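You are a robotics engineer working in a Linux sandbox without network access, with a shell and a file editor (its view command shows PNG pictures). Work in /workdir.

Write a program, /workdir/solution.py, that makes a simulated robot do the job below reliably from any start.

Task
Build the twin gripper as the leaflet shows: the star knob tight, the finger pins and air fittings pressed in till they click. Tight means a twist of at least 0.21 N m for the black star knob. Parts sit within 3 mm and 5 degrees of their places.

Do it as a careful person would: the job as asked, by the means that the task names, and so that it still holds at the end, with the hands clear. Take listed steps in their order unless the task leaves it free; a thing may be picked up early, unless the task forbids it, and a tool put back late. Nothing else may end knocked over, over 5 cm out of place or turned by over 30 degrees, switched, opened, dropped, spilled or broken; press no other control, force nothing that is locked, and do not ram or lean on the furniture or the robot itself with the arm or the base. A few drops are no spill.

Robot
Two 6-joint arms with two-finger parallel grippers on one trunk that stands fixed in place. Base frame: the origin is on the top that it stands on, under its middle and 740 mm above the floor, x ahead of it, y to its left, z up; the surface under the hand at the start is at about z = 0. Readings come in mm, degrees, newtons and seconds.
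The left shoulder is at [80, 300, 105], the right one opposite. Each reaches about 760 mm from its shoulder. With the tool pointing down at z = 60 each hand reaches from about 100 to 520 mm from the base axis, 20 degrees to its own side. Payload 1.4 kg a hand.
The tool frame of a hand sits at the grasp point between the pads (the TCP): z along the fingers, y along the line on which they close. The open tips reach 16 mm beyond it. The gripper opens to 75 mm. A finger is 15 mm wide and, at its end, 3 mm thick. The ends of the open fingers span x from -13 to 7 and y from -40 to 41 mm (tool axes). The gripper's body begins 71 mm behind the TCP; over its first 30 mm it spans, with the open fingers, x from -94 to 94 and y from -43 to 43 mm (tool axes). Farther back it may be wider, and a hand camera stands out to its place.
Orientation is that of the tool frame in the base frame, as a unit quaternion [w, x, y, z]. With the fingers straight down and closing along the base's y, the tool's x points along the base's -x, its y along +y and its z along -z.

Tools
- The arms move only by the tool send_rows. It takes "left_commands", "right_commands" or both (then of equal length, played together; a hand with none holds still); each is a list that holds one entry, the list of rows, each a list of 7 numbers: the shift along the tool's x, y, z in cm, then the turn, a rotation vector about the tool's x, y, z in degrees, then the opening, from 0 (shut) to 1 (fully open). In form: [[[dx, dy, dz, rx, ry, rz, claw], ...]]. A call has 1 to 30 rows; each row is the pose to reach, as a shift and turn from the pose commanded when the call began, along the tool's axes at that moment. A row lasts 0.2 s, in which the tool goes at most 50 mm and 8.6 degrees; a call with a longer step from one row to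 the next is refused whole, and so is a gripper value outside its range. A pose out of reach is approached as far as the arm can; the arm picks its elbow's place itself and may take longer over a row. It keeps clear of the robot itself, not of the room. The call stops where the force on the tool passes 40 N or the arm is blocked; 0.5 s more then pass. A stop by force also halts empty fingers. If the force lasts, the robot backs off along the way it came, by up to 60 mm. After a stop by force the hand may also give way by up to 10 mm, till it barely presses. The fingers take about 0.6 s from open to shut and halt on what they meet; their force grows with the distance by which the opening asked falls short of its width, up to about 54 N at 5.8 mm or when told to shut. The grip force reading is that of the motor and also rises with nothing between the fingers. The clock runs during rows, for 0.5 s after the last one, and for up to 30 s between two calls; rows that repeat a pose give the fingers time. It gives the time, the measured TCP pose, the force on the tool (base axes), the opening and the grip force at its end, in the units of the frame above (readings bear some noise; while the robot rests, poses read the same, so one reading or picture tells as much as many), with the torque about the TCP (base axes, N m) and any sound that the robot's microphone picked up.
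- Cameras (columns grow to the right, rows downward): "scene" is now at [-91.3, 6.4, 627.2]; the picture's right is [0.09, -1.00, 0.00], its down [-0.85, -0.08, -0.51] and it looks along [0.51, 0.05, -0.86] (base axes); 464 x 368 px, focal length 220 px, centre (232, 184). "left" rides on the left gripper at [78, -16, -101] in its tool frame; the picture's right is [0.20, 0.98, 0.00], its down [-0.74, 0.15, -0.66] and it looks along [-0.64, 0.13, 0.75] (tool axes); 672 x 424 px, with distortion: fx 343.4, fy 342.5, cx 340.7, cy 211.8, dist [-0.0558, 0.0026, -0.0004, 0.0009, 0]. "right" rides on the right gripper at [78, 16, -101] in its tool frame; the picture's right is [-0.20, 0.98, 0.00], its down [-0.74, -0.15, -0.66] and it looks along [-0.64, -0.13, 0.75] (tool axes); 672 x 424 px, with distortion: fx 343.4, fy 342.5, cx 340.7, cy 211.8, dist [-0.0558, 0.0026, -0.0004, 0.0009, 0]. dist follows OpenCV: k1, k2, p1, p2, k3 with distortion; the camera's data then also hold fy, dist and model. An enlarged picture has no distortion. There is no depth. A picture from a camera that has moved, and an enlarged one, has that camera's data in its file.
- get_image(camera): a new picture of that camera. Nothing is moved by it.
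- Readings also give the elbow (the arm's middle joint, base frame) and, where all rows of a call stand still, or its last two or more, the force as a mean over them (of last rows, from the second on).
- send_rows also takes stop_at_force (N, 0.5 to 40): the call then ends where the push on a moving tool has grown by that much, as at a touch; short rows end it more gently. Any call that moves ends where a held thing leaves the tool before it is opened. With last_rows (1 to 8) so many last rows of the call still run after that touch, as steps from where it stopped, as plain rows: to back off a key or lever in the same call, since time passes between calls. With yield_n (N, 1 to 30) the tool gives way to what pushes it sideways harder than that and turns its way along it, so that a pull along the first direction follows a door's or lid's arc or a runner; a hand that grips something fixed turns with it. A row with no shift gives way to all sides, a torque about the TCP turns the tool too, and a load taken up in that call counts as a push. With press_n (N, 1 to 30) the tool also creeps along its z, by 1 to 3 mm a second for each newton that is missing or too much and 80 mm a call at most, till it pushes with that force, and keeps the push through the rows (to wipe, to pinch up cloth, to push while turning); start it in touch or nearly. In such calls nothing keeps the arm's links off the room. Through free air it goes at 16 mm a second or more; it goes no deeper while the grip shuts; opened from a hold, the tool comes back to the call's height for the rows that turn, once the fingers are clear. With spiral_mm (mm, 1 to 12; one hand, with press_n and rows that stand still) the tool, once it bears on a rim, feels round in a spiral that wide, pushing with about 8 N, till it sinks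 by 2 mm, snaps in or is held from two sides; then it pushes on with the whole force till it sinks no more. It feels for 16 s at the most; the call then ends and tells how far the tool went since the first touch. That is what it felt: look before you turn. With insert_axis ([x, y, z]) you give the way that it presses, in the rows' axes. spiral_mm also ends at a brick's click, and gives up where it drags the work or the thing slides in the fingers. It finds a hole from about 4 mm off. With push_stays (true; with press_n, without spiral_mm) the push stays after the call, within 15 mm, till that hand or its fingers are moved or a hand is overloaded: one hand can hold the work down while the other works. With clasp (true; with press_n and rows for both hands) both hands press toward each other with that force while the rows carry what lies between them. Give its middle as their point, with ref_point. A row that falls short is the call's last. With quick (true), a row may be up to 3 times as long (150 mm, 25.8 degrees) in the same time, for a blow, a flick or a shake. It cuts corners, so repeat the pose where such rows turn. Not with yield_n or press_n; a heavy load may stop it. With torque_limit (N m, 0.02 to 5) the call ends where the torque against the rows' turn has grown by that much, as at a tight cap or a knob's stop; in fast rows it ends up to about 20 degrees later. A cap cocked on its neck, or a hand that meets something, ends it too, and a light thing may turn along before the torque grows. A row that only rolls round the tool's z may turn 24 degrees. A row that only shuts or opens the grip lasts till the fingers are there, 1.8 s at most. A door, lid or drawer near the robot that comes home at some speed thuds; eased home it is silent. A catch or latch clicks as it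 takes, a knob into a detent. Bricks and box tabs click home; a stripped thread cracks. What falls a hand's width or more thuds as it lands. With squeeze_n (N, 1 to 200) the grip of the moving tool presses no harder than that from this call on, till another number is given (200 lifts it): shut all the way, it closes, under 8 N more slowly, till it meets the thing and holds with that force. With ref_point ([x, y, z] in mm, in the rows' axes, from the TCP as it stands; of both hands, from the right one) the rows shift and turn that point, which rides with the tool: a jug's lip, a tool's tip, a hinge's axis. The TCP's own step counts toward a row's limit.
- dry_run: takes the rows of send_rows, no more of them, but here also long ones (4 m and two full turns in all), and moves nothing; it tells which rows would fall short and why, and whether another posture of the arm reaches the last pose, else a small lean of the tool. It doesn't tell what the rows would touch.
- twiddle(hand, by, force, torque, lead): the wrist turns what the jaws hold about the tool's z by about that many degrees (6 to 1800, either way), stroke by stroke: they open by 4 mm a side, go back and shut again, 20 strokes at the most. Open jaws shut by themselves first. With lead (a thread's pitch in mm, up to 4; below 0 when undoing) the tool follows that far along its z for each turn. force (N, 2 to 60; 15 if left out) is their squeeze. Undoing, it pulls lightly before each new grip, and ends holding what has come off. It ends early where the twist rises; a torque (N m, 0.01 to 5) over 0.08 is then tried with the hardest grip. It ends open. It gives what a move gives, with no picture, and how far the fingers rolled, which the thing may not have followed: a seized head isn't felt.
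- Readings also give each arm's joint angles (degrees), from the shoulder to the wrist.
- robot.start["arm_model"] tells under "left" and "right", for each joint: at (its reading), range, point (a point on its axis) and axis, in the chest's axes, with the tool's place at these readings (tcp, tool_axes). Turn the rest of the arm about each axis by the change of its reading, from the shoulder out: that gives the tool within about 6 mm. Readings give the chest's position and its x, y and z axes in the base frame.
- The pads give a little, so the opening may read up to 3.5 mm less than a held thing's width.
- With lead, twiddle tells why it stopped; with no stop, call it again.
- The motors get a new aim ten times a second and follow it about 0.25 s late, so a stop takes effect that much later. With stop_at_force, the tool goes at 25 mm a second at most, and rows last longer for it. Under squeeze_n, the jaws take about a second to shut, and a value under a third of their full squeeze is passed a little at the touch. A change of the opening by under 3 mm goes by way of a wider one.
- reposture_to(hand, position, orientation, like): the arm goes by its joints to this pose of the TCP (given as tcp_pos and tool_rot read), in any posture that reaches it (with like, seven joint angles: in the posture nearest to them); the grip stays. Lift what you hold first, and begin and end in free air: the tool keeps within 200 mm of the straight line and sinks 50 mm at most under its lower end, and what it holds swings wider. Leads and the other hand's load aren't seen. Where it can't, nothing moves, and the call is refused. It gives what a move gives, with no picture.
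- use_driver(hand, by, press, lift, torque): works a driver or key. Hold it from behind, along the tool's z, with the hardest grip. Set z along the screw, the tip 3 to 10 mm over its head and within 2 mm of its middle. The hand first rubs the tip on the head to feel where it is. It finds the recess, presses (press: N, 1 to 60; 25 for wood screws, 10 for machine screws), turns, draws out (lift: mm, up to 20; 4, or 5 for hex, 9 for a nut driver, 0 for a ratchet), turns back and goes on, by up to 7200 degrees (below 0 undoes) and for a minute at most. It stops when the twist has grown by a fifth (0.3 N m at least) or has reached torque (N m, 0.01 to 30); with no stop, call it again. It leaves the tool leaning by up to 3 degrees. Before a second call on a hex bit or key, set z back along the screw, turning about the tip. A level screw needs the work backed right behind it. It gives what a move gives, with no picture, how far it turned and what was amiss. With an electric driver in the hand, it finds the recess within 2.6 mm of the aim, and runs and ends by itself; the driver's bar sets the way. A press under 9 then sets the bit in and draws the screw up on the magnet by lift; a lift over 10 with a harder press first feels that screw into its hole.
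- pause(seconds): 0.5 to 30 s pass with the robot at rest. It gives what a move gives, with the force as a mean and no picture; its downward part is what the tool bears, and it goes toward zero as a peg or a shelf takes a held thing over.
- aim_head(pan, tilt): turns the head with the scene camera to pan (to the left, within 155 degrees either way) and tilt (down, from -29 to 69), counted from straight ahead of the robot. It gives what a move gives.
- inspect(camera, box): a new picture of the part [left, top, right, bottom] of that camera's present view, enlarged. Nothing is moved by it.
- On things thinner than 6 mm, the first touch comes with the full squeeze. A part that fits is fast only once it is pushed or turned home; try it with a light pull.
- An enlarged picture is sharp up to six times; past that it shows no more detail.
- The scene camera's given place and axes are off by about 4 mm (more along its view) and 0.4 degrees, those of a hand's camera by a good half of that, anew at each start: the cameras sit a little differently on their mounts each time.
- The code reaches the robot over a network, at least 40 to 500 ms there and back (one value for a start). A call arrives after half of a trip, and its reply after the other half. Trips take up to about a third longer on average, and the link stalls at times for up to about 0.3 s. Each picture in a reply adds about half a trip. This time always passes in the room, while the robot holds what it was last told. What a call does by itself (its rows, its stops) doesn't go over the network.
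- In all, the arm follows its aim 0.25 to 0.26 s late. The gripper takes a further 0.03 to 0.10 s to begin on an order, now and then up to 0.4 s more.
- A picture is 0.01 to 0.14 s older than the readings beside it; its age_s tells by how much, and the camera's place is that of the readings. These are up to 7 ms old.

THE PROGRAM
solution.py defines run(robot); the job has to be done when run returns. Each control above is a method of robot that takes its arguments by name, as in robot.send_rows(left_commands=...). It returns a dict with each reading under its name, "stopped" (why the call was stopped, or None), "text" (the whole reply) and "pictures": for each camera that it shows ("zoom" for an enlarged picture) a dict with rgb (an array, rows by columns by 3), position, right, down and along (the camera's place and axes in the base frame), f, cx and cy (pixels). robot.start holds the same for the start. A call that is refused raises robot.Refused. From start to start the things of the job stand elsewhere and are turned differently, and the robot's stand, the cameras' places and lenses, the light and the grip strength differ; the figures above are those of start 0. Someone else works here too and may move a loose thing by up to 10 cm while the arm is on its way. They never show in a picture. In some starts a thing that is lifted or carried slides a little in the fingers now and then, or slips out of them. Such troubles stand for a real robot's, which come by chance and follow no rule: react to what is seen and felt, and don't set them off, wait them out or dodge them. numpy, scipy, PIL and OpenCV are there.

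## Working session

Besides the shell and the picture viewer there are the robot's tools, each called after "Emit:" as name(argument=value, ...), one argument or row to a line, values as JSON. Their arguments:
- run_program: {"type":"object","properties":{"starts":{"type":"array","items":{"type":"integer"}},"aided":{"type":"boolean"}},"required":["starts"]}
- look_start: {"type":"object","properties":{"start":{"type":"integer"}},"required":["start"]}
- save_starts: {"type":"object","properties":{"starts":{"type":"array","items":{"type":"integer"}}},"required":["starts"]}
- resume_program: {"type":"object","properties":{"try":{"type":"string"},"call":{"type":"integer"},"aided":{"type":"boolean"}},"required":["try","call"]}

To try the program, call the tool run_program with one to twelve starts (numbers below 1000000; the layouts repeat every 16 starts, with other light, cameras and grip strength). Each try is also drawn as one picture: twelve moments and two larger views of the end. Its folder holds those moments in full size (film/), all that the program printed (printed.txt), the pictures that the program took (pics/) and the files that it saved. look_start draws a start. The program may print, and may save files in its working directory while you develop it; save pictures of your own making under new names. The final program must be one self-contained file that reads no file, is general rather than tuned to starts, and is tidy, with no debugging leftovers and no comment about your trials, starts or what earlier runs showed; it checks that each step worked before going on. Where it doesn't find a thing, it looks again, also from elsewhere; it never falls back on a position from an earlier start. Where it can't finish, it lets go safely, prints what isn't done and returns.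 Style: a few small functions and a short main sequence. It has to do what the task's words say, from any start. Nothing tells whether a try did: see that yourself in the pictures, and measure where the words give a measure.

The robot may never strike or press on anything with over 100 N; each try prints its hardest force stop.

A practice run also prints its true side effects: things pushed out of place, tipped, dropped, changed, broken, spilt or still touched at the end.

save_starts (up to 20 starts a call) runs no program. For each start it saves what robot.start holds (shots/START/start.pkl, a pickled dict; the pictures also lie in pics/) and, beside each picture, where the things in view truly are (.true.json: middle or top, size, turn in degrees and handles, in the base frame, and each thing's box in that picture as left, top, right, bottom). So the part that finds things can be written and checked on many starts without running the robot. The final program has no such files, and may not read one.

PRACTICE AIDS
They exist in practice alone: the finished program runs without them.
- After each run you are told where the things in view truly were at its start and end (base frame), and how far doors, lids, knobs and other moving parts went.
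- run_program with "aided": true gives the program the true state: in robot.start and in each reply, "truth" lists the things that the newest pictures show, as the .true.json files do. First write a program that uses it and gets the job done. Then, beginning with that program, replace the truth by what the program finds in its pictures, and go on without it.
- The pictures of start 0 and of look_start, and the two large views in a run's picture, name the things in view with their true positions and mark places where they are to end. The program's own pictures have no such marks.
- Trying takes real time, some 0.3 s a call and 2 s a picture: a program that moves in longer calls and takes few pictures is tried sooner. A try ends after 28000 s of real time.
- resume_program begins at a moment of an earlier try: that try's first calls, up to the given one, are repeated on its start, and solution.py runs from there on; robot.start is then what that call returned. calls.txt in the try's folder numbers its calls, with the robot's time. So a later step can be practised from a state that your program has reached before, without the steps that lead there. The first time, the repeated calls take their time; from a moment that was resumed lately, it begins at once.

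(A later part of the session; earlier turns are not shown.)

```bash
cd /workdir; cat src/a_geo.py src/b_vis.py
```

```text
"""Builds the twin gripper on its fixture.

Things are found by fitting their shapes to the pictures. Lengths are in mm, angles in degrees
(joints in radians), and a pose is a 4 x 4 matrix in the base frame.
"""
import itertools
from dataclasses import dataclass
from functools import cached_property, lru_cache

import cv2
import numpy as np
from numpy.linalg import inv, norm
from scipy.optimize import least_squares
from scipy.spatial import ConvexHull, cKDTree
from scipy.spatial.transform import Rotation


class Trouble(Exception):
    """A step did not work out."""


# ---------------------------------------------------------------- poses

def pose(rotvec=(0, 0, 0), place=(0, 0, 0)):
    T = np.eye(4)
    T[:3, :3] = Rotation.from_rotvec(np.array(rotvec, float), degrees=True).as_matrix()
    T[:3, 3] = place
    return T


def shift(x=0, y=0, z=0):
    return pose(place=(x, y, z))


def turn(x=0, y=0, z=0):
    return pose((x, y, z))


def rotvec(T):
    return Rotation.from_matrix(T[..., :3, :3]).as_rotvec(degrees=True)


def move(T, points):
    return points @ T[:3, :3].T + T[:3, 3]


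def twist(T):
    return np.concatenate([rotvec(T), T[..., :3, 3]], -1)


def unit(v):
    return v / (norm(v, axis=-1, keepdims=True) + 1e-12)


def between(A, B, share):
    D = inv(A) @ B
    return A @ pose(share * rotvec(D), share * D[:3, 3])


def tilt(T):
    return np.degrees(np.arccos(np.clip(T[2, 2], -1, 1)))


# ---------------------------------------------------------------- shapes

class Solid:
    """A convex piece: its corners, face planes, and edges with the normals of their two faces."""

    def __init__(self, points, colour=None):
        self.points, self.colour = np.array(points, float), colour
        hull = ConvexHull(self.points)
        faces, self.triangles = hull.equations, self.points[hull.simplices]
        self.planes = faces[np.unique(faces.round(4), axis=0, return_index=True)[1]]
        self.edges = np.array([
            [*np.delete(self.triangles[i], k, 0), faces[i, :3], faces[j, :3]]
            for i, near in enumerate(hull.neighbors) for k, j in enumerate(near)
            if i < j and faces[i, :3] @ faces[j, :3] < 0.9999])


def circle(r, z, at=(0, 0), n=32):
    a = np.arange(n) * 2 * np.pi / n
    r *= 1 + 3.3 / n ** 2
    return np.c_[at[0] + r * np.cos(a), at[1] + r * np.sin(a), np.full(n, z)]


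def rod(r, z, colour=None, at=(0, 0), n=32, chamfer=0):
    rings = [(r, z[0]), (r, z[1])] + [(r - chamfer, z[1] + chamfer)] * (chamfer > 0)
    return Solid(np.vstack([circle(*ring, at, n) for ring in rings]), colour)


def box(x, y, z, colour=None, cut=0):
    x, y = ((-s, s) if np.isscalar(s) else s for s in (x, y))
    return Solid([(a - np.sign(a) * u, b - np.sign(b) * v, c) for a in x for b in y for c in z
                  for u, v in {(0, cut), (cut, 0)}], colour)


def mark(points, normal=(0, 0, 1)):
    """A closed line drawn on a face, such as the rim of a hole."""
    return np.array([[points[i - 1], points[i], normal, normal] for i in range(len(points))], float)


class Shape:
    """Convex solids, listed from the bottom up, and marks on them."""

    def __init__(self, solids, marks=()):
        self.solids, self.marks = list(solids), list(marks)
        self.edges = np.vstack([s.edges for s in self.solids] + self.marks)
        bend = (self.edges[:, 2] * self.edges[:, 3]).sum(1)
        self.sharp = (bend < 0.85) | (bend > 0.99999)
        self.corners = np.vstack([s.points for s in self.solids])
        self.middle = (self.corners.min(0) + self.corners.max(0)) / 2
        self.colours = sorted({s.colour for s in self.solids} - {None})

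    @cached_property
    def skin(self):
        """Points all over the surface, some 3 mm apart, or 9 mm on large solids."""
        clouds = []
        for solid in self.solids:
            step, points = 9 if np.ptp(solid.points, axis=0).max() > 170 else 3, []
            for a, b, c in solid.triangles:
                u, v = np.meshgrid(*(np.linspace(0, 1, int(1.2 * norm(p - a) / step) + 2) for p in (b, c)))
                inside = u + v <= 1.001
                points.append(a + np.outer(u[inside], b - a) + np.outer(v[inside], c - a))
            points = np.vstack(points)
            clouds.append(points[np.unique(np.round(points / step), axis=0, return_index=True)[1]])
        return np.vstack(clouds)

    def hides(self, eye, points):
        """Tells for each point whether the shape is in the way of the eye."""
        hidden = np.zeros(len(points), bool)
        for solid in self.solids:
            normal, offset = solid.planes[:, :3].T, solid.planes[:, 3]
            slope = (eye - points) @ normal
            t = -(points @ normal + offset + 0.05) / np.where(abs(slope) < 1e-9, 1e-9, slope)
            hidden |= np.where(slope < 0, t, 0).max(1).clip(0) < np.where(slope >= 0, t, 1).min(1)
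        return hidden

    def outline(self, eye, step):
        """Evenly spread points on the edges that the eye sees, and the edges' directions there."""
        p, q, a, b = self.edges.transpose(1, 0, 2)
        front_a, front_b = ((a * (eye - p)).sum(1) > 0), ((b * (eye - p)).sum(1) > 0)
        seen = (front_a != front_b) | (front_a & self.sharp)
        p, along = p[seen], (q - p)[seen]
        ends = np.cumsum(norm(np.cross(along, unit(p - eye)), axis=1))
        at = np.arange(step / 2, ends[-1], step)
        i = np.searchsorted(ends, at)
        points = p[i] + ((ends[i] - at) / np.diff(ends, prepend=0)[i])[:, None] * along[i]
        free = ~self.hides(eye, points)
        return points[free], unit(along[i])[free]


def join(things):
    """One shape made of several (shape, pose) pairs."""
    solids = [Solid(move(T, s.points), s.colour) for shape, T in things for s in shape.solids]
    return Shape(solids, [m @ T[:3, :3].T + np.outer((1, 1, 0, 0), T[:3, 3]) for shape, T in things for m in shape.marks])


BOTH = (-1, 1)
FIXTURE = Shape(
    [box(49.5, 49.5, (0.45, 8.1)), rod(54.75, (18.35, 32), n=64), box(20.7, 72.6, (32, 41.85)),
     rod(5.97, (41.85, 49.5)), rod(2.93, (49.5, 72.4), n=16)]
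    + [rod(2.97, (41.85, 49.85), at=(11 * a, 55 * b), n=16) for a in BOTH for b in BOTH],
    [mark(circle(4.37, 32, (-37.05, 25 * s))) for s in BOTH]
    + [mark([(-44.34, -7.03, 32), (-44.34, 7.03, 32), (-37.26, 7.03, 32), (-37.26, -7.03, 32)])])
UNIT = Shape(
    [box((14.7, 25.6), 14.75, (1.2, 12.2), 'blue'), box(14.7, 19.7, (1.2, 39.9), 'blue', cut=1.9)]
    + [box(8.65, (2.7 * s, 19.1 * s), (39.9, 49.5)) for s in BOTH],
    [mark(circle(3.9, 49.5, (0, 11 * s))) for s in BOTH]
    + [mark([(-14.7, y * s, z) for y, z in ((6.65, 3.8), (9.3, 3.8), (9.3, 36), (6.65, 36))], (-1, 0, 0))
       for s in BOTH])
BAR = Shape([box(39, 11.93, (0.68, 11), 'red', cut=2.17)], [mark(circle(3.7, 11))])
KNOB = Shape(
    [rod(7.7, (0, 8.8), 'black'), rod(13.8, (8.8, 18.85), 'black')]
    + [rod(4.7, (8.8, 18.75), 'black', at, 16) for at in circle(10.4, 0, n=7)] + [rod(6.18, (19.9, 20), 'gold')],
    [mark(circle(3.27, 20))])
PIN = Shape([rod(3.5, (0.7, 9)), rod(6.44, (9, 12.1)), rod(6.45, (12.1, 35.45), 'orange', chamfer=1.52)])
FITTING = Shape([rod(4, (0, 9.1), 'brass'), rod(7, (9.1, 25.6), 'brass'), rod(6.45, (27.1, 30), 'blue')],
                [mark(circle(2.9, 30))])
HOLDERS = [Shape([box(17.5, half, (0, 16), cut=3)], [mark(circle(4, 16, (0, y))) for y in holes])
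           for half, holes in ((80, (-60, -20, 20, 60)), (45, (-22.5, 22.5)))]
LEAFLET = Shape([Solid([(x + d, 210 * s, z) for x, z in ((0, 0), (152, 263)) for d in (0, 2) for s in BOTH])])
POLE = Shape([rod(52, (0, 15), at=(6, 0)), Solid(np.vstack([circle(30, 0, (6, 0)), circle(27, 350, (-65, 0))]))])
PALM = box((-94, 96), 43, (-240, -71))


@lru_cache(None)
def fingers(width, whole=True):
    """The fingers in the tool frame at an opening: only their ends, or whole and with the gripper's body."""
    sections = [(14.5, -5.96, 5.73, 0, 2.93), (-13.09, -29.29, 6.37, 0.67, 7.4),    # z, far x, near x, inner y, outer y
                (-41.5, -53.08, 7.13, 2.15, 18.46), (-71, -82, 14, 2.15, 22)][:3 + whole]
    solids = []
    for s in BOTH:
        rings = [[(x, s * (width / 2 + y), z) for x, y in ((far, inner), (near, inner), (near, outer),
                                                           (max(far, -9.25), outer))]
                 for z, far, near, inner, outer in sections]
        solids += [Solid(a + b) for a, b in zip(rings, rings[1:])]
    return Shape(solids + [PALM] * whole)


@dataclass(eq=False)
class Kind:
    name: str
    shape: Shape
    period: float       # the turn about its axis after which it looks the same; 0 if it is round
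    grips: tuple        # (turn about its axis, height of the pads' ends, width between the pads)
    seats: tuple        # its places on the fixture
    depth: float        # how far it sinks from the first possible touch to its seat
    lying: tuple = ()   # its poses on the table when it has fallen over


ROUND = range(0, 360, 15)
UNITS = Kind('gripper unit', UNIT, 360, ((90, 23, 29.4), (270, 23, 29.4), (0, 34, 39.4), (180, 34, 39.4)),
             tuple(shift(0, 55 * s, 41.85) @ turn(z=-90 * s) for s in BOTH), 9)
BARS = Kind('clamp bar', BAR, 180, ((0, 6.5, 23.9), (180, 6.5, 23.9)), (shift(z=54) @ turn(z=90),), 28)
KNOBS = Kind('star knob', KNOB, 360 / 7, tuple((a, 10, 30.5) for a in ROUND), (shift(z=65),), 9)
PINS = Kind('finger pin', PIN, 0, tuple((a, 20, 12.9) for a in ROUND),
            tuple(shift(11 * a, 55 * b, 82.4) for a in BOTH for b in BOTH), 9, (shift(z=6.45) @ turn(y=90),))
FITTINGS = Kind('air fitting', FITTING, 0, tuple((a, 17, 14) for a in ROUND),
                tuple(shift(-37.05, 25 * s, 22.9) for s in BOTH), 9, (shift(z=7) @ turn(y=90),))
KINDS = UNITS, BARS, KNOBS, PINS, FITTINGS


# ---------------------------------------------------------------- pictures

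COLOURS = dict(red=(-15, 8, 0.3, 2), orange=(8, 27, 0.3, 2), blue=(205, 250, 0.28, 2),    # hue and strength ranges
               brass=(27, 52, 0.22, 0.74), gold=(22, 78, 0.17, 0.74))


class View:
    """An undistorted picture with its camera's pose; blockers are (shape, pose) pairs that may hide things."""

    def __init__(self, picture, camera=None, blockers=()):
        self.rgb, self.f = picture['rgb'], picture['f']
        self.centre = np.array([picture['cx'], picture['cy']]) - 0.5
        self.size = np.array(self.rgb.shape[1::-1])
        self.camera = camera_pose(picture) if camera is None else camera
        self.eye, self.blockers = self.camera[:3, 3], list(blockers)
        self.smooth = cv2.GaussianBlur(self.rgb.astype(np.float32), (0, 0), 0.7)

    def pixel(self, points):
        p = (points - self.eye) @ self.camera[:3, :3]
        return p[..., :2] / p[..., 2:].clip(1) * self.f + self.centre

    def ray(self, pixel):
        return self.camera[:3, :3] @ np.r_[(pixel - self.centre) / self.f, 1]

    def ground(self, pixel, height):
        ray = self.ray(pixel)
        return self.eye + ray * (height - self.eye[2]) / min(ray[2], -0.01)

    def sees(self, points, blockers=()):
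        u = self.pixel(points)
        free = (u > 5).all(1) & (u < self.size - 7).all(1)
        for shape, T in [*self.blockers, *blockers]:
            free[free] = ~shape.hides(move(inv(T), self.eye), move(inv(T), points[free]))
        return free

    def outline(self, shape, T, blockers=(), spacing=4):
        """Points on the shape's visible edges, their pixels, and the edges' normals in the picture."""
        eye = move(inv(T), self.eye)
        points, along = shape.outline(eye, spacing * norm(eye) / self.f)
        points, ahead = move(T, points), move(T, points + 0.1 * along)
        free = self.sees(points, blockers)
        u = self.pixel(points[free])
        return points[free], u, unit(self.pixel(ahead[free]) - u) @ [[0, 1], [-1, 0]]

    @cached_property
    def edge_maps(self):
        """How much each place looks like an edge, for twelve directions, at half size."""
        grey = cv2.GaussianBlur(np.sqrt(self.smooth + 10), (0, 0), 1.2)
        gx, gy = (cv2.Sobel(grey, cv2.CV_32F, *d, scale=1 / 8) for d in ((1, 0), (0, 1)))
        xx, xy, yy = ((a * b).mean(2) for a, b in ((gx, gx), (gx, gy), (gy, gy)))
        maps = []
        for a in np.arange(12) * np.pi / 6:
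            m = cv2.blur((xx - yy) * np.cos(a) + 2 * xy * np.sin(a) - (xx + yy) / 2, (3, 3))
            m = np.sqrt(m.clip(0)).astype(np.float32)
            m = cv2.resize(m / (m + 0.05), None, fx=0.5, fy=0.5, interpolation=cv2.INTER_AREA)
            m = cv2.GaussianBlur(m, (0, 0), 0.8)
            maps.append(m - cv2.blur(m, (15, 15)))
        return np.array(maps)

    @cached_property
    def colours(self):
        """How much each pixel has of each of the parts' colours, with the table taken for grey."""
        balanced = self.smooth / np.median(self.smooth[self.smooth.max(2) > 0.7 * self.smooth.mean()], 0)
        hue, strength, light = cv2.split(cv2.cvtColor(balanced.astype(np.float32), cv2.COLOR_RGB2HSV))
        masks = {name: np.clip(0.5 + np.minimum(strength - pale, vivid - strength) / 0.1, 0, 1)
                 * ((hue - low) % 360 < high - low) for name, (low, high, pale, vivid) in COLOURS.items()}
        masks['black'] = np.clip((0.8 - light) / 0.3, 0, 1) * np.clip((0.6 - strength) / 0.2, 0, 1)
        return masks


def camera_pose(picture):
    axes = np.array([picture['right'], picture['down'], picture['along']]).T
    return pose(Rotation.from_matrix(axes).as_rotvec(degrees=True), picture['position'])


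def slide(view, shape, T, reach, blockers=()):
    """Slides the shape's outline over the picture; gives the best score and the pixel shift for it."""
    _, u, normal = view.outline(shape, T, blockers, 5)
    r = int(reach / 2)
    bins = np.round(np.arctan2(normal[:, 1], normal[:, 0]) * 12 / np.pi).astype(int) % 12
    height, width = view.edge_maps.shape[1:]
    score = np.zeros((2 * r + 1, 2 * r + 1), np.float32)
    for (x, y), k in zip(np.round((u - 0.5) / 2).astype(int), bins):
        x0, x1, y0, y1 = max(x - r, 0), min(x + r + 1, width), max(y - r, 0), min(y + r + 1, height)
        score[y0 - y + r:y1 - y + r, x0 - x + r:x1 - x + r] += view.edge_maps[k, y0:y1, x0:x1]
    y, x = np.unravel_index(score.argmax(), score.shape)
    return score.max() / (len(u) + 30), 2.0 * np.array([x - r, y - r])


def nearest_edges(view, u, normal, spread):
    """Offsets along the normals to the picture's nearest strong edges, and a weight for each."""
    steps = np.arange(-int(2.5 * spread + 2), int(2.5 * spread + 2) + 1)
    rays = u[:, None] + steps[None, :, None] * normal[:, None]
    side = (normal @ [[0, 1], [-1, 0]])[:, None]
    profile = sum(cv2.remap(view.smooth, (rays + a * side).astype(np.float32), None, cv2.INTER_LINEAR,
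                            borderMode=cv2.BORDER_REPLICATE) for a in range(-2, 3)) / 5
    slope = np.sqrt(((profile[:, 2:] - profile[:, :-2]) ** 2).mean(2)) / 2
    a, b, c, steps = slope[:, :-2], slope[:, 1:-1], slope[:, 2:], steps[2:-2]
    score = np.where((b >= a) & (b > c), b / (b + 3) * np.exp(-0.5 * (steps / spread) ** 2), 0)
    best = np.arange(len(u)), score.argmax(1)
    a, b, c = a[best], b[best], c[best]
    offset = steps[best[1]] + np.clip(0.5 * (a - c) / (a - 2 * b + c - 1e-6), -0.5, 0.5)
    return offset, np.where(score[best] > 0, (b / (b + 3)) ** 2, 0)


def fit(views, shape, T, doubt, frame=None, start=None, blockers=(), rough=1.5):
    """Fits the shape's edges to the pictures; gives its pose and the share of its edges that were found.

    doubt tells how far the pose T may be off: three turns and three shifts, in the given frame.
    The search begins at start, which may be off by rough mm.
    """
    frame = shift(*move(T, shape.middle)) if frame is None else frame
    held, prior = inv(frame) @ T, np.diag(0.5 / np.square(doubt))
    T = T if start is None else start
    x = twist(inv(frame) @ T @ inv(held))
    for share in (1, 0.7, 0.5, 0.3, 0.2, 0.1, 0, 0):
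        matches = []
        for view in views:
            points, u, normal = view.outline(shape, T, blockers)
            spread = 1 + share * np.clip(rough * view.f / norm(frame[:3, 3] - view.eye), 2.5, 12)
            if len(u) > 12:
                offset, weight = nearest_edges(view, u, normal, spread)
                matches.append((view, move(inv(T), points), u + normal * offset[:, None], normal, weight, spread))
        if not matches:
            return T, 0
        for _ in range(3):
            H, b, found = prior, -prior @ x, []
            for view, points, goal, normal, weight, spread in matches:
                p = move(inv(view.camera) @ T, points)
                miss = ((goal - view.pixel(move(T, points))) * normal).sum(1)
                g = np.c_[normal, -(normal * p[:, :2]).sum(1) / p[:, 2]] * view.f / p[:, 2:]
                g = g @ view.camera[:3, :3].T @ (frame @ pose(x[:3]))[:3, :3]
                J = np.c_[np.radians(np.cross(move(held, points), g)), g]
                w = weight / (1 + (miss / (0.7 * spread)) ** 2) ** 2
                H, b = H + J.T @ (J * w[:, None]), b + J.T @ (w * miss)
                found += list((abs(miss) < 1.2) & (weight > 0.1))
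            x += np.linalg.solve(H, b)
            T = frame @ pose(x[:3], x[3:]) @ held
    return T, np.mean(found)


def track(views, shape, T, doubt, reach, frame=None, turns=((0, 0, 0),), blockers=(), rough=1.5):
    """Like fit, for a shape that may be off by reach mm and by one of the turns."""
    view, frame = views[0], shift(*move(T, shape.middle)) if frame is None else frame
    guesses = []
    for angles in turns:
        U = frame @ pose(angles) @ inv(frame) @ T
        middle = move(U, shape.middle)
        score, step = slide(view, shape, U, reach * view.f / norm(middle - view.eye), blockers)
        ray = unit(view.ray(view.pixel(middle) + step))
        guesses.append((score, shift(*view.eye + ray * norm(middle - view.eye) - middle) @ U))
    starts = [T] + [U for _, U in sorted(guesses, key=lambda g: -g[0])[:2]]
    return max((fit(views, shape, T, doubt, frame, U, blockers, rough) for U in starts), key=lambda f: f[1])


def scan(view, shape, guesses, reach):
    """The best (score, pose) by its edges for a shape that stands within reach pixels of a guess."""
    results = []
    for T in guesses:
        score, step = slide(view, shape, T, reach)
        middle = move(T, shape.middle)
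        results.append((score, shift(*view.ground(view.pixel(middle) + step, middle[2]) - middle) @ T))
    fits = [fit([view], shape, T, (0.5, 0.5, 10, 10, 10, 6))[0] for _, T in sorted(results, key=lambda r: -r[0])[:4]]
    return max(((slide(view, shape, T, 0)[0], T) for T in fits), key=lambda f: f[0])


def likeness(view, shape, T, reach=0):
    """Matches the shape's colours with the picture; gives the best score and the pose shifted to it."""
    middle = move(T, shape.middle)
    scale = 1.2 * norm(middle - view.eye) / view.f
    u = view.pixel(move(T, shape.corners))
    corner, size = u.min(0) - 5 / scale, (np.ptp(u, axis=0) * scale + 11).clip(1, 250).astype(int)

    def paint(canvas, solid, at, value):
        hull = cv2.convexHull(((view.pixel(move(at, solid.points)) - corner) * scale).astype(np.float32))
        cv2.fillConvexPoly(canvas, (hull * 16).clip(-3e5, 3e5).astype(np.int32), value, shift=4)

    known = cv2.warpAffine(np.ones(view.rgb.shape[:2], np.uint8), np.c_[np.eye(2) * scale, -corner * scale], size)
    for other, at in view.blockers:
        for solid in other.solids:
            if norm(move(at, solid.points.mean(0)) - view.eye) < norm(middle - view.eye):
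                paint(known, solid, at, 0)
    labels = np.zeros_like(known)
    for i, solid in enumerate(shape.solids):
        paint(labels, solid, T, i + 1)
    known[np.isin(labels, [i + 1 for i, s in enumerate(shape.solids) if not s.colour])] = 0
    around, scores = cv2.dilate(labels, np.ones((9, 9))) > 0, []
    crop = np.c_[np.eye(2) * scale, reach - corner * scale]
    for colour in shape.colours:
        whole = np.isin(labels, [i + 1 for i, s in enumerate(shape.solids) if s.colour == colour])
        inside, outside = known * (cv2.erode(whole.astype(np.uint8), np.ones((2, 2))) > 0), known * (around & ~whole)
        template = inside / max(inside.sum(), 0.3 * whole.sum(), 1) - outside / max(outside.sum(), 1)
        seen = cv2.warpAffine(view.colours[colour], crop, tuple(int(s) + 2 * reach for s in size))
        scores.append(cv2.matchTemplate(seen, template.astype(np.float32), cv2.TM_CCORR))
    score = (np.mean(scores, 0) + np.min(scores, 0)) / 2
    y, x = np.unravel_index(score.argmax(), score.shape)
    step = (np.array([x, y]) - reach) / scale
    return score.max(), shift(*view.ground(view.pixel(middle) + step, middle[2]) - middle) @ T


def resting_poses(kind):
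    """The ways in which such a part may rest on the table, with its middle over the origin."""
    angles = np.linspace(0, kind.period, int(kind.period / 12) or 1, endpoint=False)
    poses = [turn(z=a) for a in angles] + [turn(z=a) @ T for T in kind.lying for a in range(0, 360, 20)]
    return [shift(*-move(T, kind.shape.middle)[:2]) @ T for T in poses]


def recognise(view, kind, pixel):
    """The best (score, pose) for a part of this kind that shows at the pixel."""
    shape, guesses = kind.shape, []
    for T in resting_poses(kind):
        spot = view.ground(pixel, move(T, shape.middle)[2])
        guesses.append(likeness(view, shape, shift(*spot[:2]) @ T, 26))
    results, tried = [(0, guesses[0][1])], []
    for score, T in sorted(guesses, key=lambda g: -g[0]):
        if score > 0.35 and len(tried) < 4 and all(norm(rotvec(inv(U) @ T)) > 0.06 * (kind.period or 999) for U in tried):
            tried.append(T)
            T, found = track([view], shape, T, (0.7, 0.7, 10, 5, 5, 2), 7)
            results.append((0.6 * likeness(view, shape, T, 1)[0] + 0.4 * found - 0.06 * (tilt(T) > 45), T))
    return max(results, key=lambda r: r[0])


def detect(view, kind, wanted):
    """All (score, pose) of loose parts of this kind in the picture whose places are wanted."""
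    shape, results = kind.shape, []
    for colour in shape.colours:
        mask = cv2.morphologyEx((view.colours[colour] > 0.6).astype(np.uint8), cv2.MORPH_OPEN, np.ones((2, 2)))
        _, _, stats, centres = cv2.connectedComponentsWithStats(mask)
        for area, pixel in zip(stats[1:, cv2.CC_STAT_AREA], centres[1:]):
            spot = view.ground(pixel, shape.middle[2])
            size = area * (norm(spot - view.eye) / view.f) ** 2 / np.ptp(shape.corners, axis=0).prod() ** (2 / 3)
            fresh = all(score < 0.7 or norm(spot - move(T, shape.middle)) > 15 for score, T in results)
            if 0.05 < size < 4 and fresh and wanted(spot):
                results.append(recognise(view, kind, pixel))
    return [r for r in results if r[0] > 0.4]
```

```bash
cd /workdir; cat src/c_arm.py src/d_plan.py
```

```text
# ---------------------------------------------------------------- arms

JOINTS = [0, 1, 3, 4, 5, 6]
OPEN = 75


def enlarge(robot, camera, box):
    return robot.inspect(camera=camera, box=[float(b) for b in box])['pictures']['zoom']


class Arm:
    """An arm and its camera. Its poses and joint angles are true ones: readings are corrected for its errors."""

    def __init__(self, robot, side):
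        self.robot, self.side, self.reading = robot, side, robot.start
        self.sign = 1 if side == 'left' else -1
        model, chest = robot.start['arm_model'][side], np.array(robot.start['chest axes']).T
        self.zero, self.limits = (np.radians(np.array(model[key])[JOINTS]) for key in ('at', 'range'))
        self.points = np.array(model['point'])[JOINTS] @ chest.T + robot.start['chest position']
        self.axes = unit(np.array(model['axis'])[JOINTS] @ chest.T)
        self.tool = pose(Rotation.from_matrix(chest @ np.array(model['tool_axes']).T).as_rotvec(degrees=True),
                         chest @ model['tcp'] + robot.start['chest position'])
        self.base = np.r_[self.points[0, :2], 0]
        self.offsets, self.stand, self.lens = np.zeros(6), np.eye(4), np.eye(4)
        self.mount = inv(self.read_pose()) @ camera_pose(robot.start['pictures'][side])
        self.opening, self.load, self.grip = OPEN, None, None

    def chain(self, q):
        """Tool poses for joint angles, and the twists of the joints at the tool."""
        T, points, axes = np.broadcast_to(np.eye(4), q.shape[:-1] + (4, 4)), [], []
        for point, axis, angle in zip(self.points, self.axes, (q - self.zero).T):
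            points.append(T[..., :3, :3] @ point + T[..., :3, 3])
            axes.append(T[..., :3, :3] @ axis)
            K = np.zeros((4, 4))
            K[:3] = np.c_[np.cross(np.eye(3), axis), np.cross(point, axis)]
            T = T @ (np.eye(4) + np.multiply.outer(np.sin(angle), K) + np.multiply.outer(1 - np.cos(angle), K @ K))
        T, points, axes = T @ self.tool, np.stack(points, -2), np.stack(axes, -2)
        return T, np.concatenate([np.degrees(axes), np.cross(axes, T[..., None, :3, 3] - points)], -1)

    def forward(self, q):
        return self.stand @ self.chain(q)[0]

    def inverse(self, goals):
        """Joint angles for tool poses, and the degrees left to the nearest joint limit (negative: out of reach)."""
        goals = inv(self.stand) @ np.reshape(goals, (-1, 4, 4))
        q, weight = np.tile(np.radians([0, 20, 90, 70, 90, 0]), (len(goals), 1)), np.array([3, 3, 3, 1, 1, 1])
        q[:, 0] = np.arctan2(*(goals[:, :3, 3] - 150 * goals[:, :3, 2] - self.base).T[1::-1]) * self.axes[0, 2]
        for _ in range(25):
            T, J = self.chain(q)
            miss = weight * np.c_[rotvec(goals @ inv(T)), goals[:, :3, 3] - T[:, :3, 3]]
            J = J * weight
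            step = np.linalg.solve(J @ J.transpose(0, 2, 1) + 30 * np.eye(6), J @ miss[..., None])[..., 0]
            q = q + step / np.maximum(1, abs(step).max(1) / 0.5)[:, None]
            if abs(miss).max() < 0.02:
                break
        q = (q + np.pi) % (2 * np.pi) - np.pi
        margin = np.degrees(np.minimum(q - self.limits[:, 0], self.limits[:, 1] - q) - abs(self.offsets)).min(1)
        return q, np.where(abs(miss).max(1) < 0.5, np.minimum(margin, np.degrees(q[:, 2]) - 20), -1)

    def read(self, name):
        return self.reading[f'{self.side}_{name}']

    def read_pose(self):
        w, *xyz = self.read('tool_rot')
        return pose(Rotation.from_quat([*xyz, w]).as_rotvec(degrees=True), self.read('tcp_pos'))

    def joints(self):
        return np.radians(np.array(self.read('joint angles'))[JOINTS]) + self.offsets

    def correction(self, q):
        """Takes a tool pose as it is read, near the joint angles q, to the true one."""
        return self.forward(q) @ inv(self.chain(q - self.offsets)[0])

    def pose(self):
        return self.correction(self.joints()) @ self.read_pose()

    def hand(self):
        """The hand and what it holds, as (shape, pose in the tool frame) pairs."""
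        hand = [(fingers(round(self.read('grip_width'))), np.eye(4))]
        return hand + ([(self.load.kind.shape, self.grip)] if self.load else [])

    def stance(self, outward, radius, height, lean):
        """A tool pose at an angle outward from straight ahead of the shoulder."""
        return shift(*self.base) @ turn(z=self.sign * outward) @ shift(radius, 0, height) @ turn(y=180 - lean)

    def rows(self, path):
        steps = twist(inv(self.read_pose()) @ self.chain(np.array(path) - self.offsets)[0])
        return [[*map(float, s[3:] / 10), *map(float, s[:3]), self.opening / OPEN] for s in steps]

    def send(self, rows, **options):
        self.reading = self.robot.send_rows(**{f'{self.side}_commands': [rows]}, **options)
        if not options and (self.reading['stopped'] or 'out of reach' in self.reading['text']):
            raise Trouble(f"the {self.side} arm was held up ({self.reading['stopped'] or 'out of reach'})")

    def allows(self, T):
        """Asks the robot whether the hand may come down to a pose close to its own body."""
        q, _ = self.inverse([self.stance(0, 260, 190, 20), shift(z=50) @ T, T])
        if np.degrees(q[2, 2]) < 115 and norm(T[:2, 3]) > 170:
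            return True
        text = self.robot.dry_run(**{f'{self.side}_commands': [self.rows(q)]})['text']
        note('dry', T[:3, 3], np.degrees(q[2]), text[:400])  # dev
        return 'row 3' not in text

    def still(self, count=1):
        return [[0, 0, 0, 0, 0, 0, self.opening / OPEN]] * count

    def set_opening(self, opening):
        if opening != self.opening:
            self.opening = float(min(opening, OPEN))
            self.send(self.still(2))

    def follow(self, corners, speed=30):
        """Goes through the joint angles at speed mm a row, and slowly at both ends."""
        corners = np.array([self.joints(), *corners])
        dense = np.vstack([np.linspace(a, b, 30) for a, b in zip(corners, corners[1:])])
        T = self.forward(dense)
        steps = twist(inv(T[:-1]) @ T[1:])
        way = np.cumsum(np.r_[0, np.maximum(norm(steps[:, :3], axis=1) / 6, norm(steps[:, 3:], axis=1) / speed)])
        times = np.linspace(0, way[-1] + 2, int(way[-1]) + 4)[1:]
        done = way[-1] * np.interp(times, [0, 1, 2, way[-1] + 2], [0, 0.2, 1, way[-1] + 1]) / (way[-1] + 1)
        path = np.array([np.interp(done, way, q) for q in dense.T]).T
        for part in np.array_split(path, -(-len(path) // 24)):
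            self.send(self.rows(part))

    def nudge(self, goal, speed=8):
        """Goes straight to a pose nearby."""
        now = self.pose()
        step = twist(inv(now) @ goal)
        count = int(max(norm(step[:3]) / 3, norm(step[3:]) / speed)) + 1
        steps = np.outer(np.arange(1, count + 1) / count, step)
        q, margin = self.inverse([now @ pose(s[:3], s[3:]) for s in steps])
        if margin.min() < 0:
            raise Trouble(f'the {self.side} arm cannot get there')
        for part in np.array_split(q, -(-count // 24)):
            self.send(self.rows(part))

    def settle(self, goal, within, point=np.zeros(3), tries=10):
        """Corrects the joints' sag and friction till a point of the tool is within so many mm of its goal."""
        for _ in range(tries):
            now = self.pose()
            miss = move(goal, point) - move(now, point)
            note('settle', miss, rotvec(goal @ inv(now)))  # dev
            if norm(miss * (1, 1, 0.6)) < within and norm(rotvec(inv(now) @ goal)) < 1.5 * within:
                return
            self.nudge(between(now, goal, 1 if norm(miss) > 4 else 0.8))

    def look(self, points=None, blockers=()):
        """A picture from the hand camera, enlarged round the points if some are given."""
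        lens, tool = self.robot.start['pictures'][self.side], self.pose()
        size = np.array(lens['rgb'].shape[1::-1])
        low, high = 0 * size, size
        if points is not None:
            p = move(inv(tool @ self.mount @ self.lens), points)
            u = p[:, :2] / p[:, 2:].clip(1) * lens['f'] + (lens['cx'], lens['cy'])
            half = size / 2 * np.clip(((np.ptp(u, axis=0) + 50) / size).max(), 0.25, 1)
            middle = np.clip((u.min(0) + u.max(0)) / 2, half, size - half)
            low, high = middle - half, middle + half
        picture = enlarge(self.robot, self.side, [*low, *high])
        camera = self.correction(self.joints()) @ camera_pose(picture) @ self.lens
        view = View(picture, camera, blockers)
        view.tool = camera @ inv(self.mount @ self.lens)
        return view


# ---------------------------------------------------------------- the bench

@dataclass(eq=False)
class Part:
    kind: Kind
    pose: np.ndarray
    score: float = 1

    @property
    def middle(self):
        return move(self.pose, self.kind.shape.middle)

    def put(self, T):
        """Takes a new pose, in that one of its look-alike turns which is nearest to the old one."""
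        D, period = inv(T) @ self.pose, self.kind.period
        angle = np.degrees(np.arctan2(D[1, 0] - D[0, 1], D[0, 0] + D[1, 1]))
        self.pose = T @ turn(z=round(angle / period) * period if period else angle)


class Bench:
    """What is known to stand on the table, and the arms that work there."""

    def __init__(self, robot):
        self.robot, self.arms = robot, [Arm(robot, 'left'), Arm(robot, 'right')]
        self.fixture, self.scene_error = None, np.eye(4)
        self.furniture = [(POLE, np.eye(4))]
        self.loose, self.built = [], {}

    def assembly(self):
        return [(FIXTURE, self.fixture)] + [(p.kind.shape, p.pose) for p in self.built.values()]

    def things(self, but=None):
        parts = [(p.kind.shape, p.pose) for p in self.loose if p is not but]
        return self.furniture + parts + (self.assembly() if self.fixture is not None else [])

    def room(self, but=None):
        return cKDTree(np.vstack([move(T, shape.skin) for shape, T in self.things(but)]) * STRETCH)

    def free_seats(self, kind):
        return [i for i in range(len(kind.seats)) if (kind, i) not in self.built]

    def missing(self, kind):
        held = [arm.load for arm in self.arms if arm.load]
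        return len(self.free_seats(kind)) - sum(p.kind is kind for p in self.loose + held)

    def update(self, views, near=None):
        """Brings the loose parts up to date with the pictures, everywhere or near a place."""
        def wanted(spot):
            return (norm(spot - near) < 160 if near is not None else -20 < spot[0] < 620) and view.sees(spot[None])[0]

        for kind in filter(self.free_seats, KINDS):
            found, known = [], [p for p in self.loose if p.kind is kind]
            for view in views:
                found += [Part(kind, T, score) for score, T in detect(view, kind, wanted) if score > 0.58]
            parts = []
            for new in sorted(found, key=lambda p: -p.score):
                if all(norm(new.middle - p.middle) > 0.7 * np.ptp(kind.shape.corners[:, 0]) + 3 for p in parts):
                    old = next((p for p in known if norm(new.middle - p.middle) < 15), new)
                    old.put(new.pose)
                    old.score = new.score
                    parts.append(old)
            parts += [p for p in known if p not in parts and not any(is_gone(view, p) for view in views)]
            count = self.missing(kind) + len(known)
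            self.loose = [p for p in self.loose if p not in known] + parts[:count]
        note('loose', [(p.kind.name[-4:], p.middle.round(), round(p.score, 2), round(tilt(p.pose))) for p in self.loose])  # dev


def is_gone(view, part):
    in_view = view.sees(move(part.pose, part.kind.shape.corners)).mean() > 0.8
    return in_view and likeness(view, part.kind.shape, part.pose, 8)[0] < 0.25


# ---------------------------------------------------------------- planning

STRETCH = (1, 1, 2)     # heights are surer than places, so gaps in height count double
REST = 35, 230, 190, 20


def gaps(room, points, poses, most=30):
    """For each tool pose, the gap between the tool's points and the room, and their least height."""
    placed = points @ poses[:, :3, :3].transpose(0, 2, 1) + poses[:, None, :3, 3]
    return room.query(placed * STRETCH, distance_upper_bound=most)[0].min(1).clip(0, most), placed[..., 2].min(1)


def above(arm, T, height, pull):
    """Joint angles for the tool raised to a height and pulled in, leaning out as far as that needs."""
    out = unit((T[:3, 3] - arm.base) * (1, 1, 0))
    radius = (T[:3, 3] - arm.base) @ out
    place = arm.base + out * max(radius - pull, min(radius + pull, 230)) + (0, 0, max(height, T[2, 3]))
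    q, margin = arm.inverse([pose(np.cross(out, (0, 0, lean)), place) @ pose(rotvec(T)) for lean in range(0, 50, 6)])
    return q[np.argmax(margin > 3)] if margin.max() > 3 else None


def travel(arm, bench, goal):
    """Takes the hand to a pose by a way that stays clear of all things, and high over any that were moved."""
    start, (end,), room = arm.pose(), arm.inverse(goal)[0], bench.room()
    points = np.vstack([move(T, shape.skin[::3]) for shape, T in arm.hand()])
    ways = []
    for height, pull in [(0, 0), (110, 0), (150, 0), (180, 0), (150, 60), (190, 60), (190, 130), (220, 200)]:
        corners = [arm.joints(), above(arm, start, height, pull), above(arm, goal, height, pull), end]
        if any(q is None for q in corners):
            continue
        poses = arm.forward(np.vstack([np.linspace(a, b, n) for a, b, n in zip(corners, corners[1:], (8, 24, 8))]))
        gap, low = gaps(room, points, poses)
        gap = np.minimum(gap, low - 45)
        wanted = np.minimum.reduce([gap[i] + 0.3 * norm(poses[:, :3, 3] - poses[i, :3, 3], axis=1) for i in (0, -1)])
        ways.append(((gap - np.minimum(wanted, 28)).min(), corners))
        if ways[-1][0] > -2:
            break
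    spare, corners = max(ways, key=lambda w: w[0], default=(-99, None))
    note('travel', arm.side, goal[:3, 3], len(ways), spare)  # dev
    if spare < -15:
        raise Trouble(f'the {arm.side} arm has no free way')
    arm.follow(corners[1:])


def make_room(arm, bench):
    """Takes the other hand out of this one's way."""
    for other in bench.arms:
        if other is not arm and other.pose()[1, 3] * other.sign < 410:
            travel(other, bench, other.stance(*REST))


def rate(arm, room, tools, opening, rise):
    """A cost for working at each tool pose and coming down to it from rise mm; infinite where that won't do."""
    q, margin = arm.inverse(np.concatenate([tools, shift(z=rise) @ tools]))
    margin, cost = margin.reshape(2, -1).min(0), np.full(len(tools), np.inf)
    able = np.flatnonzero(margin > 3)
    if len(able):
        gap, low = gaps(room, fingers(round(opening)).skin, tools[able], 16)
        folded = (np.degrees(q[able, 2]) - 125).clip(0) / 8
        ease = 3 * np.exp(-margin[able] / 5) + 0.3 * q[able, 5] ** 2 + folded + 12 * np.exp(-gap / 3)
        cost[able] = np.where((gap > 3) & (low > 0), ease, np.inf)
    return cost


@dataclass
class Grasp:
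    arm: Arm
    part: Part
    tool: np.ndarray    # in the part's frame
    width: float
    style: tuple        # grasps of one style differ only by a look-alike turn of the part
    cost: float = 0


def grasps(arm, part):
    kind = part.kind
    leans = (-20, -10, 0, 10, 20, 30, 40) if tilt(part.pose) < 45 else (-65, -60, -55, 55, 60, 65)
    return [Grasp(arm, part, shift(z=height) @ turn(z=angle) @ turn(y=180 - lean) @ shift(z=-11.5), width,
                  (lean, angle * (kind.period == 360)), (lean / 18) ** 2 + (width > 35))
            for angle, height, width in kind.grips for lean in leans]


def pick_options(bench, part):
    """The grasps by which the part can be picked where it is, with their costs."""
    room, options, corners = bench.room(but=part), [], move(part.pose, part.kind.shape.corners[::5])
    near = [(shape, T) for shape, T in bench.things(but=part) if norm(T[:3, 3] - part.middle) < 200]
    for arm in bench.arms:
        every = grasps(arm, part)
        for width in {g.width for g in every}:
            some = [g for g in every if g.width == width]
            tools = part.pose @ np.array([g.tool for g in some])
            for g, tool, cost in zip(some, tools, rate(arm, room, tools, width + 13, max(20, 75 - tools[0, 2, 3]))):
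                if cost < np.inf:
                    eye = (tool @ arm.mount)[:3, 3]
                    hidden = [shape.hides(move(inv(T), eye), move(inv(T), corners)) for shape, T in near]
                    g.cost += cost + 6 * np.any(hidden + [np.zeros(len(corners))], 0).mean()
                    options.append(g)
    return options


def put_costs(room, arm, part, rise, upright=False):
    """For each style of grasp, the cost for the arm of putting the part where it is."""
    every, costs = [g for g in grasps(arm, part) if not (upright and g.style[0])], {}
    for width in {g.width for g in every}:
        some = [g for g in every if g.width == width]
        for g, cost in zip(some, rate(arm, room, part.pose @ np.array([g.tool for g in some]), width + 7, rise)):
            costs[arm, g.style] = min(cost, costs.get((arm, g.style), np.inf))
    return costs


def seat_costs(bench, kind, seat):
    room, part = bench.room(), Part(kind, bench.fixture @ kind.seats[seat])
    return {key: cost for arm in bench.arms
            for key, cost in put_costs(room, arm, part, kind.depth + 12, kind is KNOBS).items()}


def best_grasp(options, onward):
    """The cheapest grasp that the robot allows, counting the onward cost of its arm and style."""
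    ranked = sorted(((g.cost + onward.get((g.arm, g.style), np.inf), g) for g in options), key=lambda r: r[0])
    return next(((cost, g) for cost, g in ranked[:25] if cost < np.inf and g.arm.allows(g.part.pose @ g.tool)),
                (np.inf, None))


def best_turn(arm, bench, T, rise):
    """Of the held part's look-alike poses at T, the one that the arm reaches best, and its cost."""
    period = arm.load.kind.period
    poses = np.array([T @ turn(z=a) for a in np.arange(0, 359, period if period > 90 else 10)])
    cost = rate(arm, bench.room(), poses @ inv(arm.grip), arm.read('grip_width') + 8, rise)
    return poses[cost.argmin()], cost.min()
```

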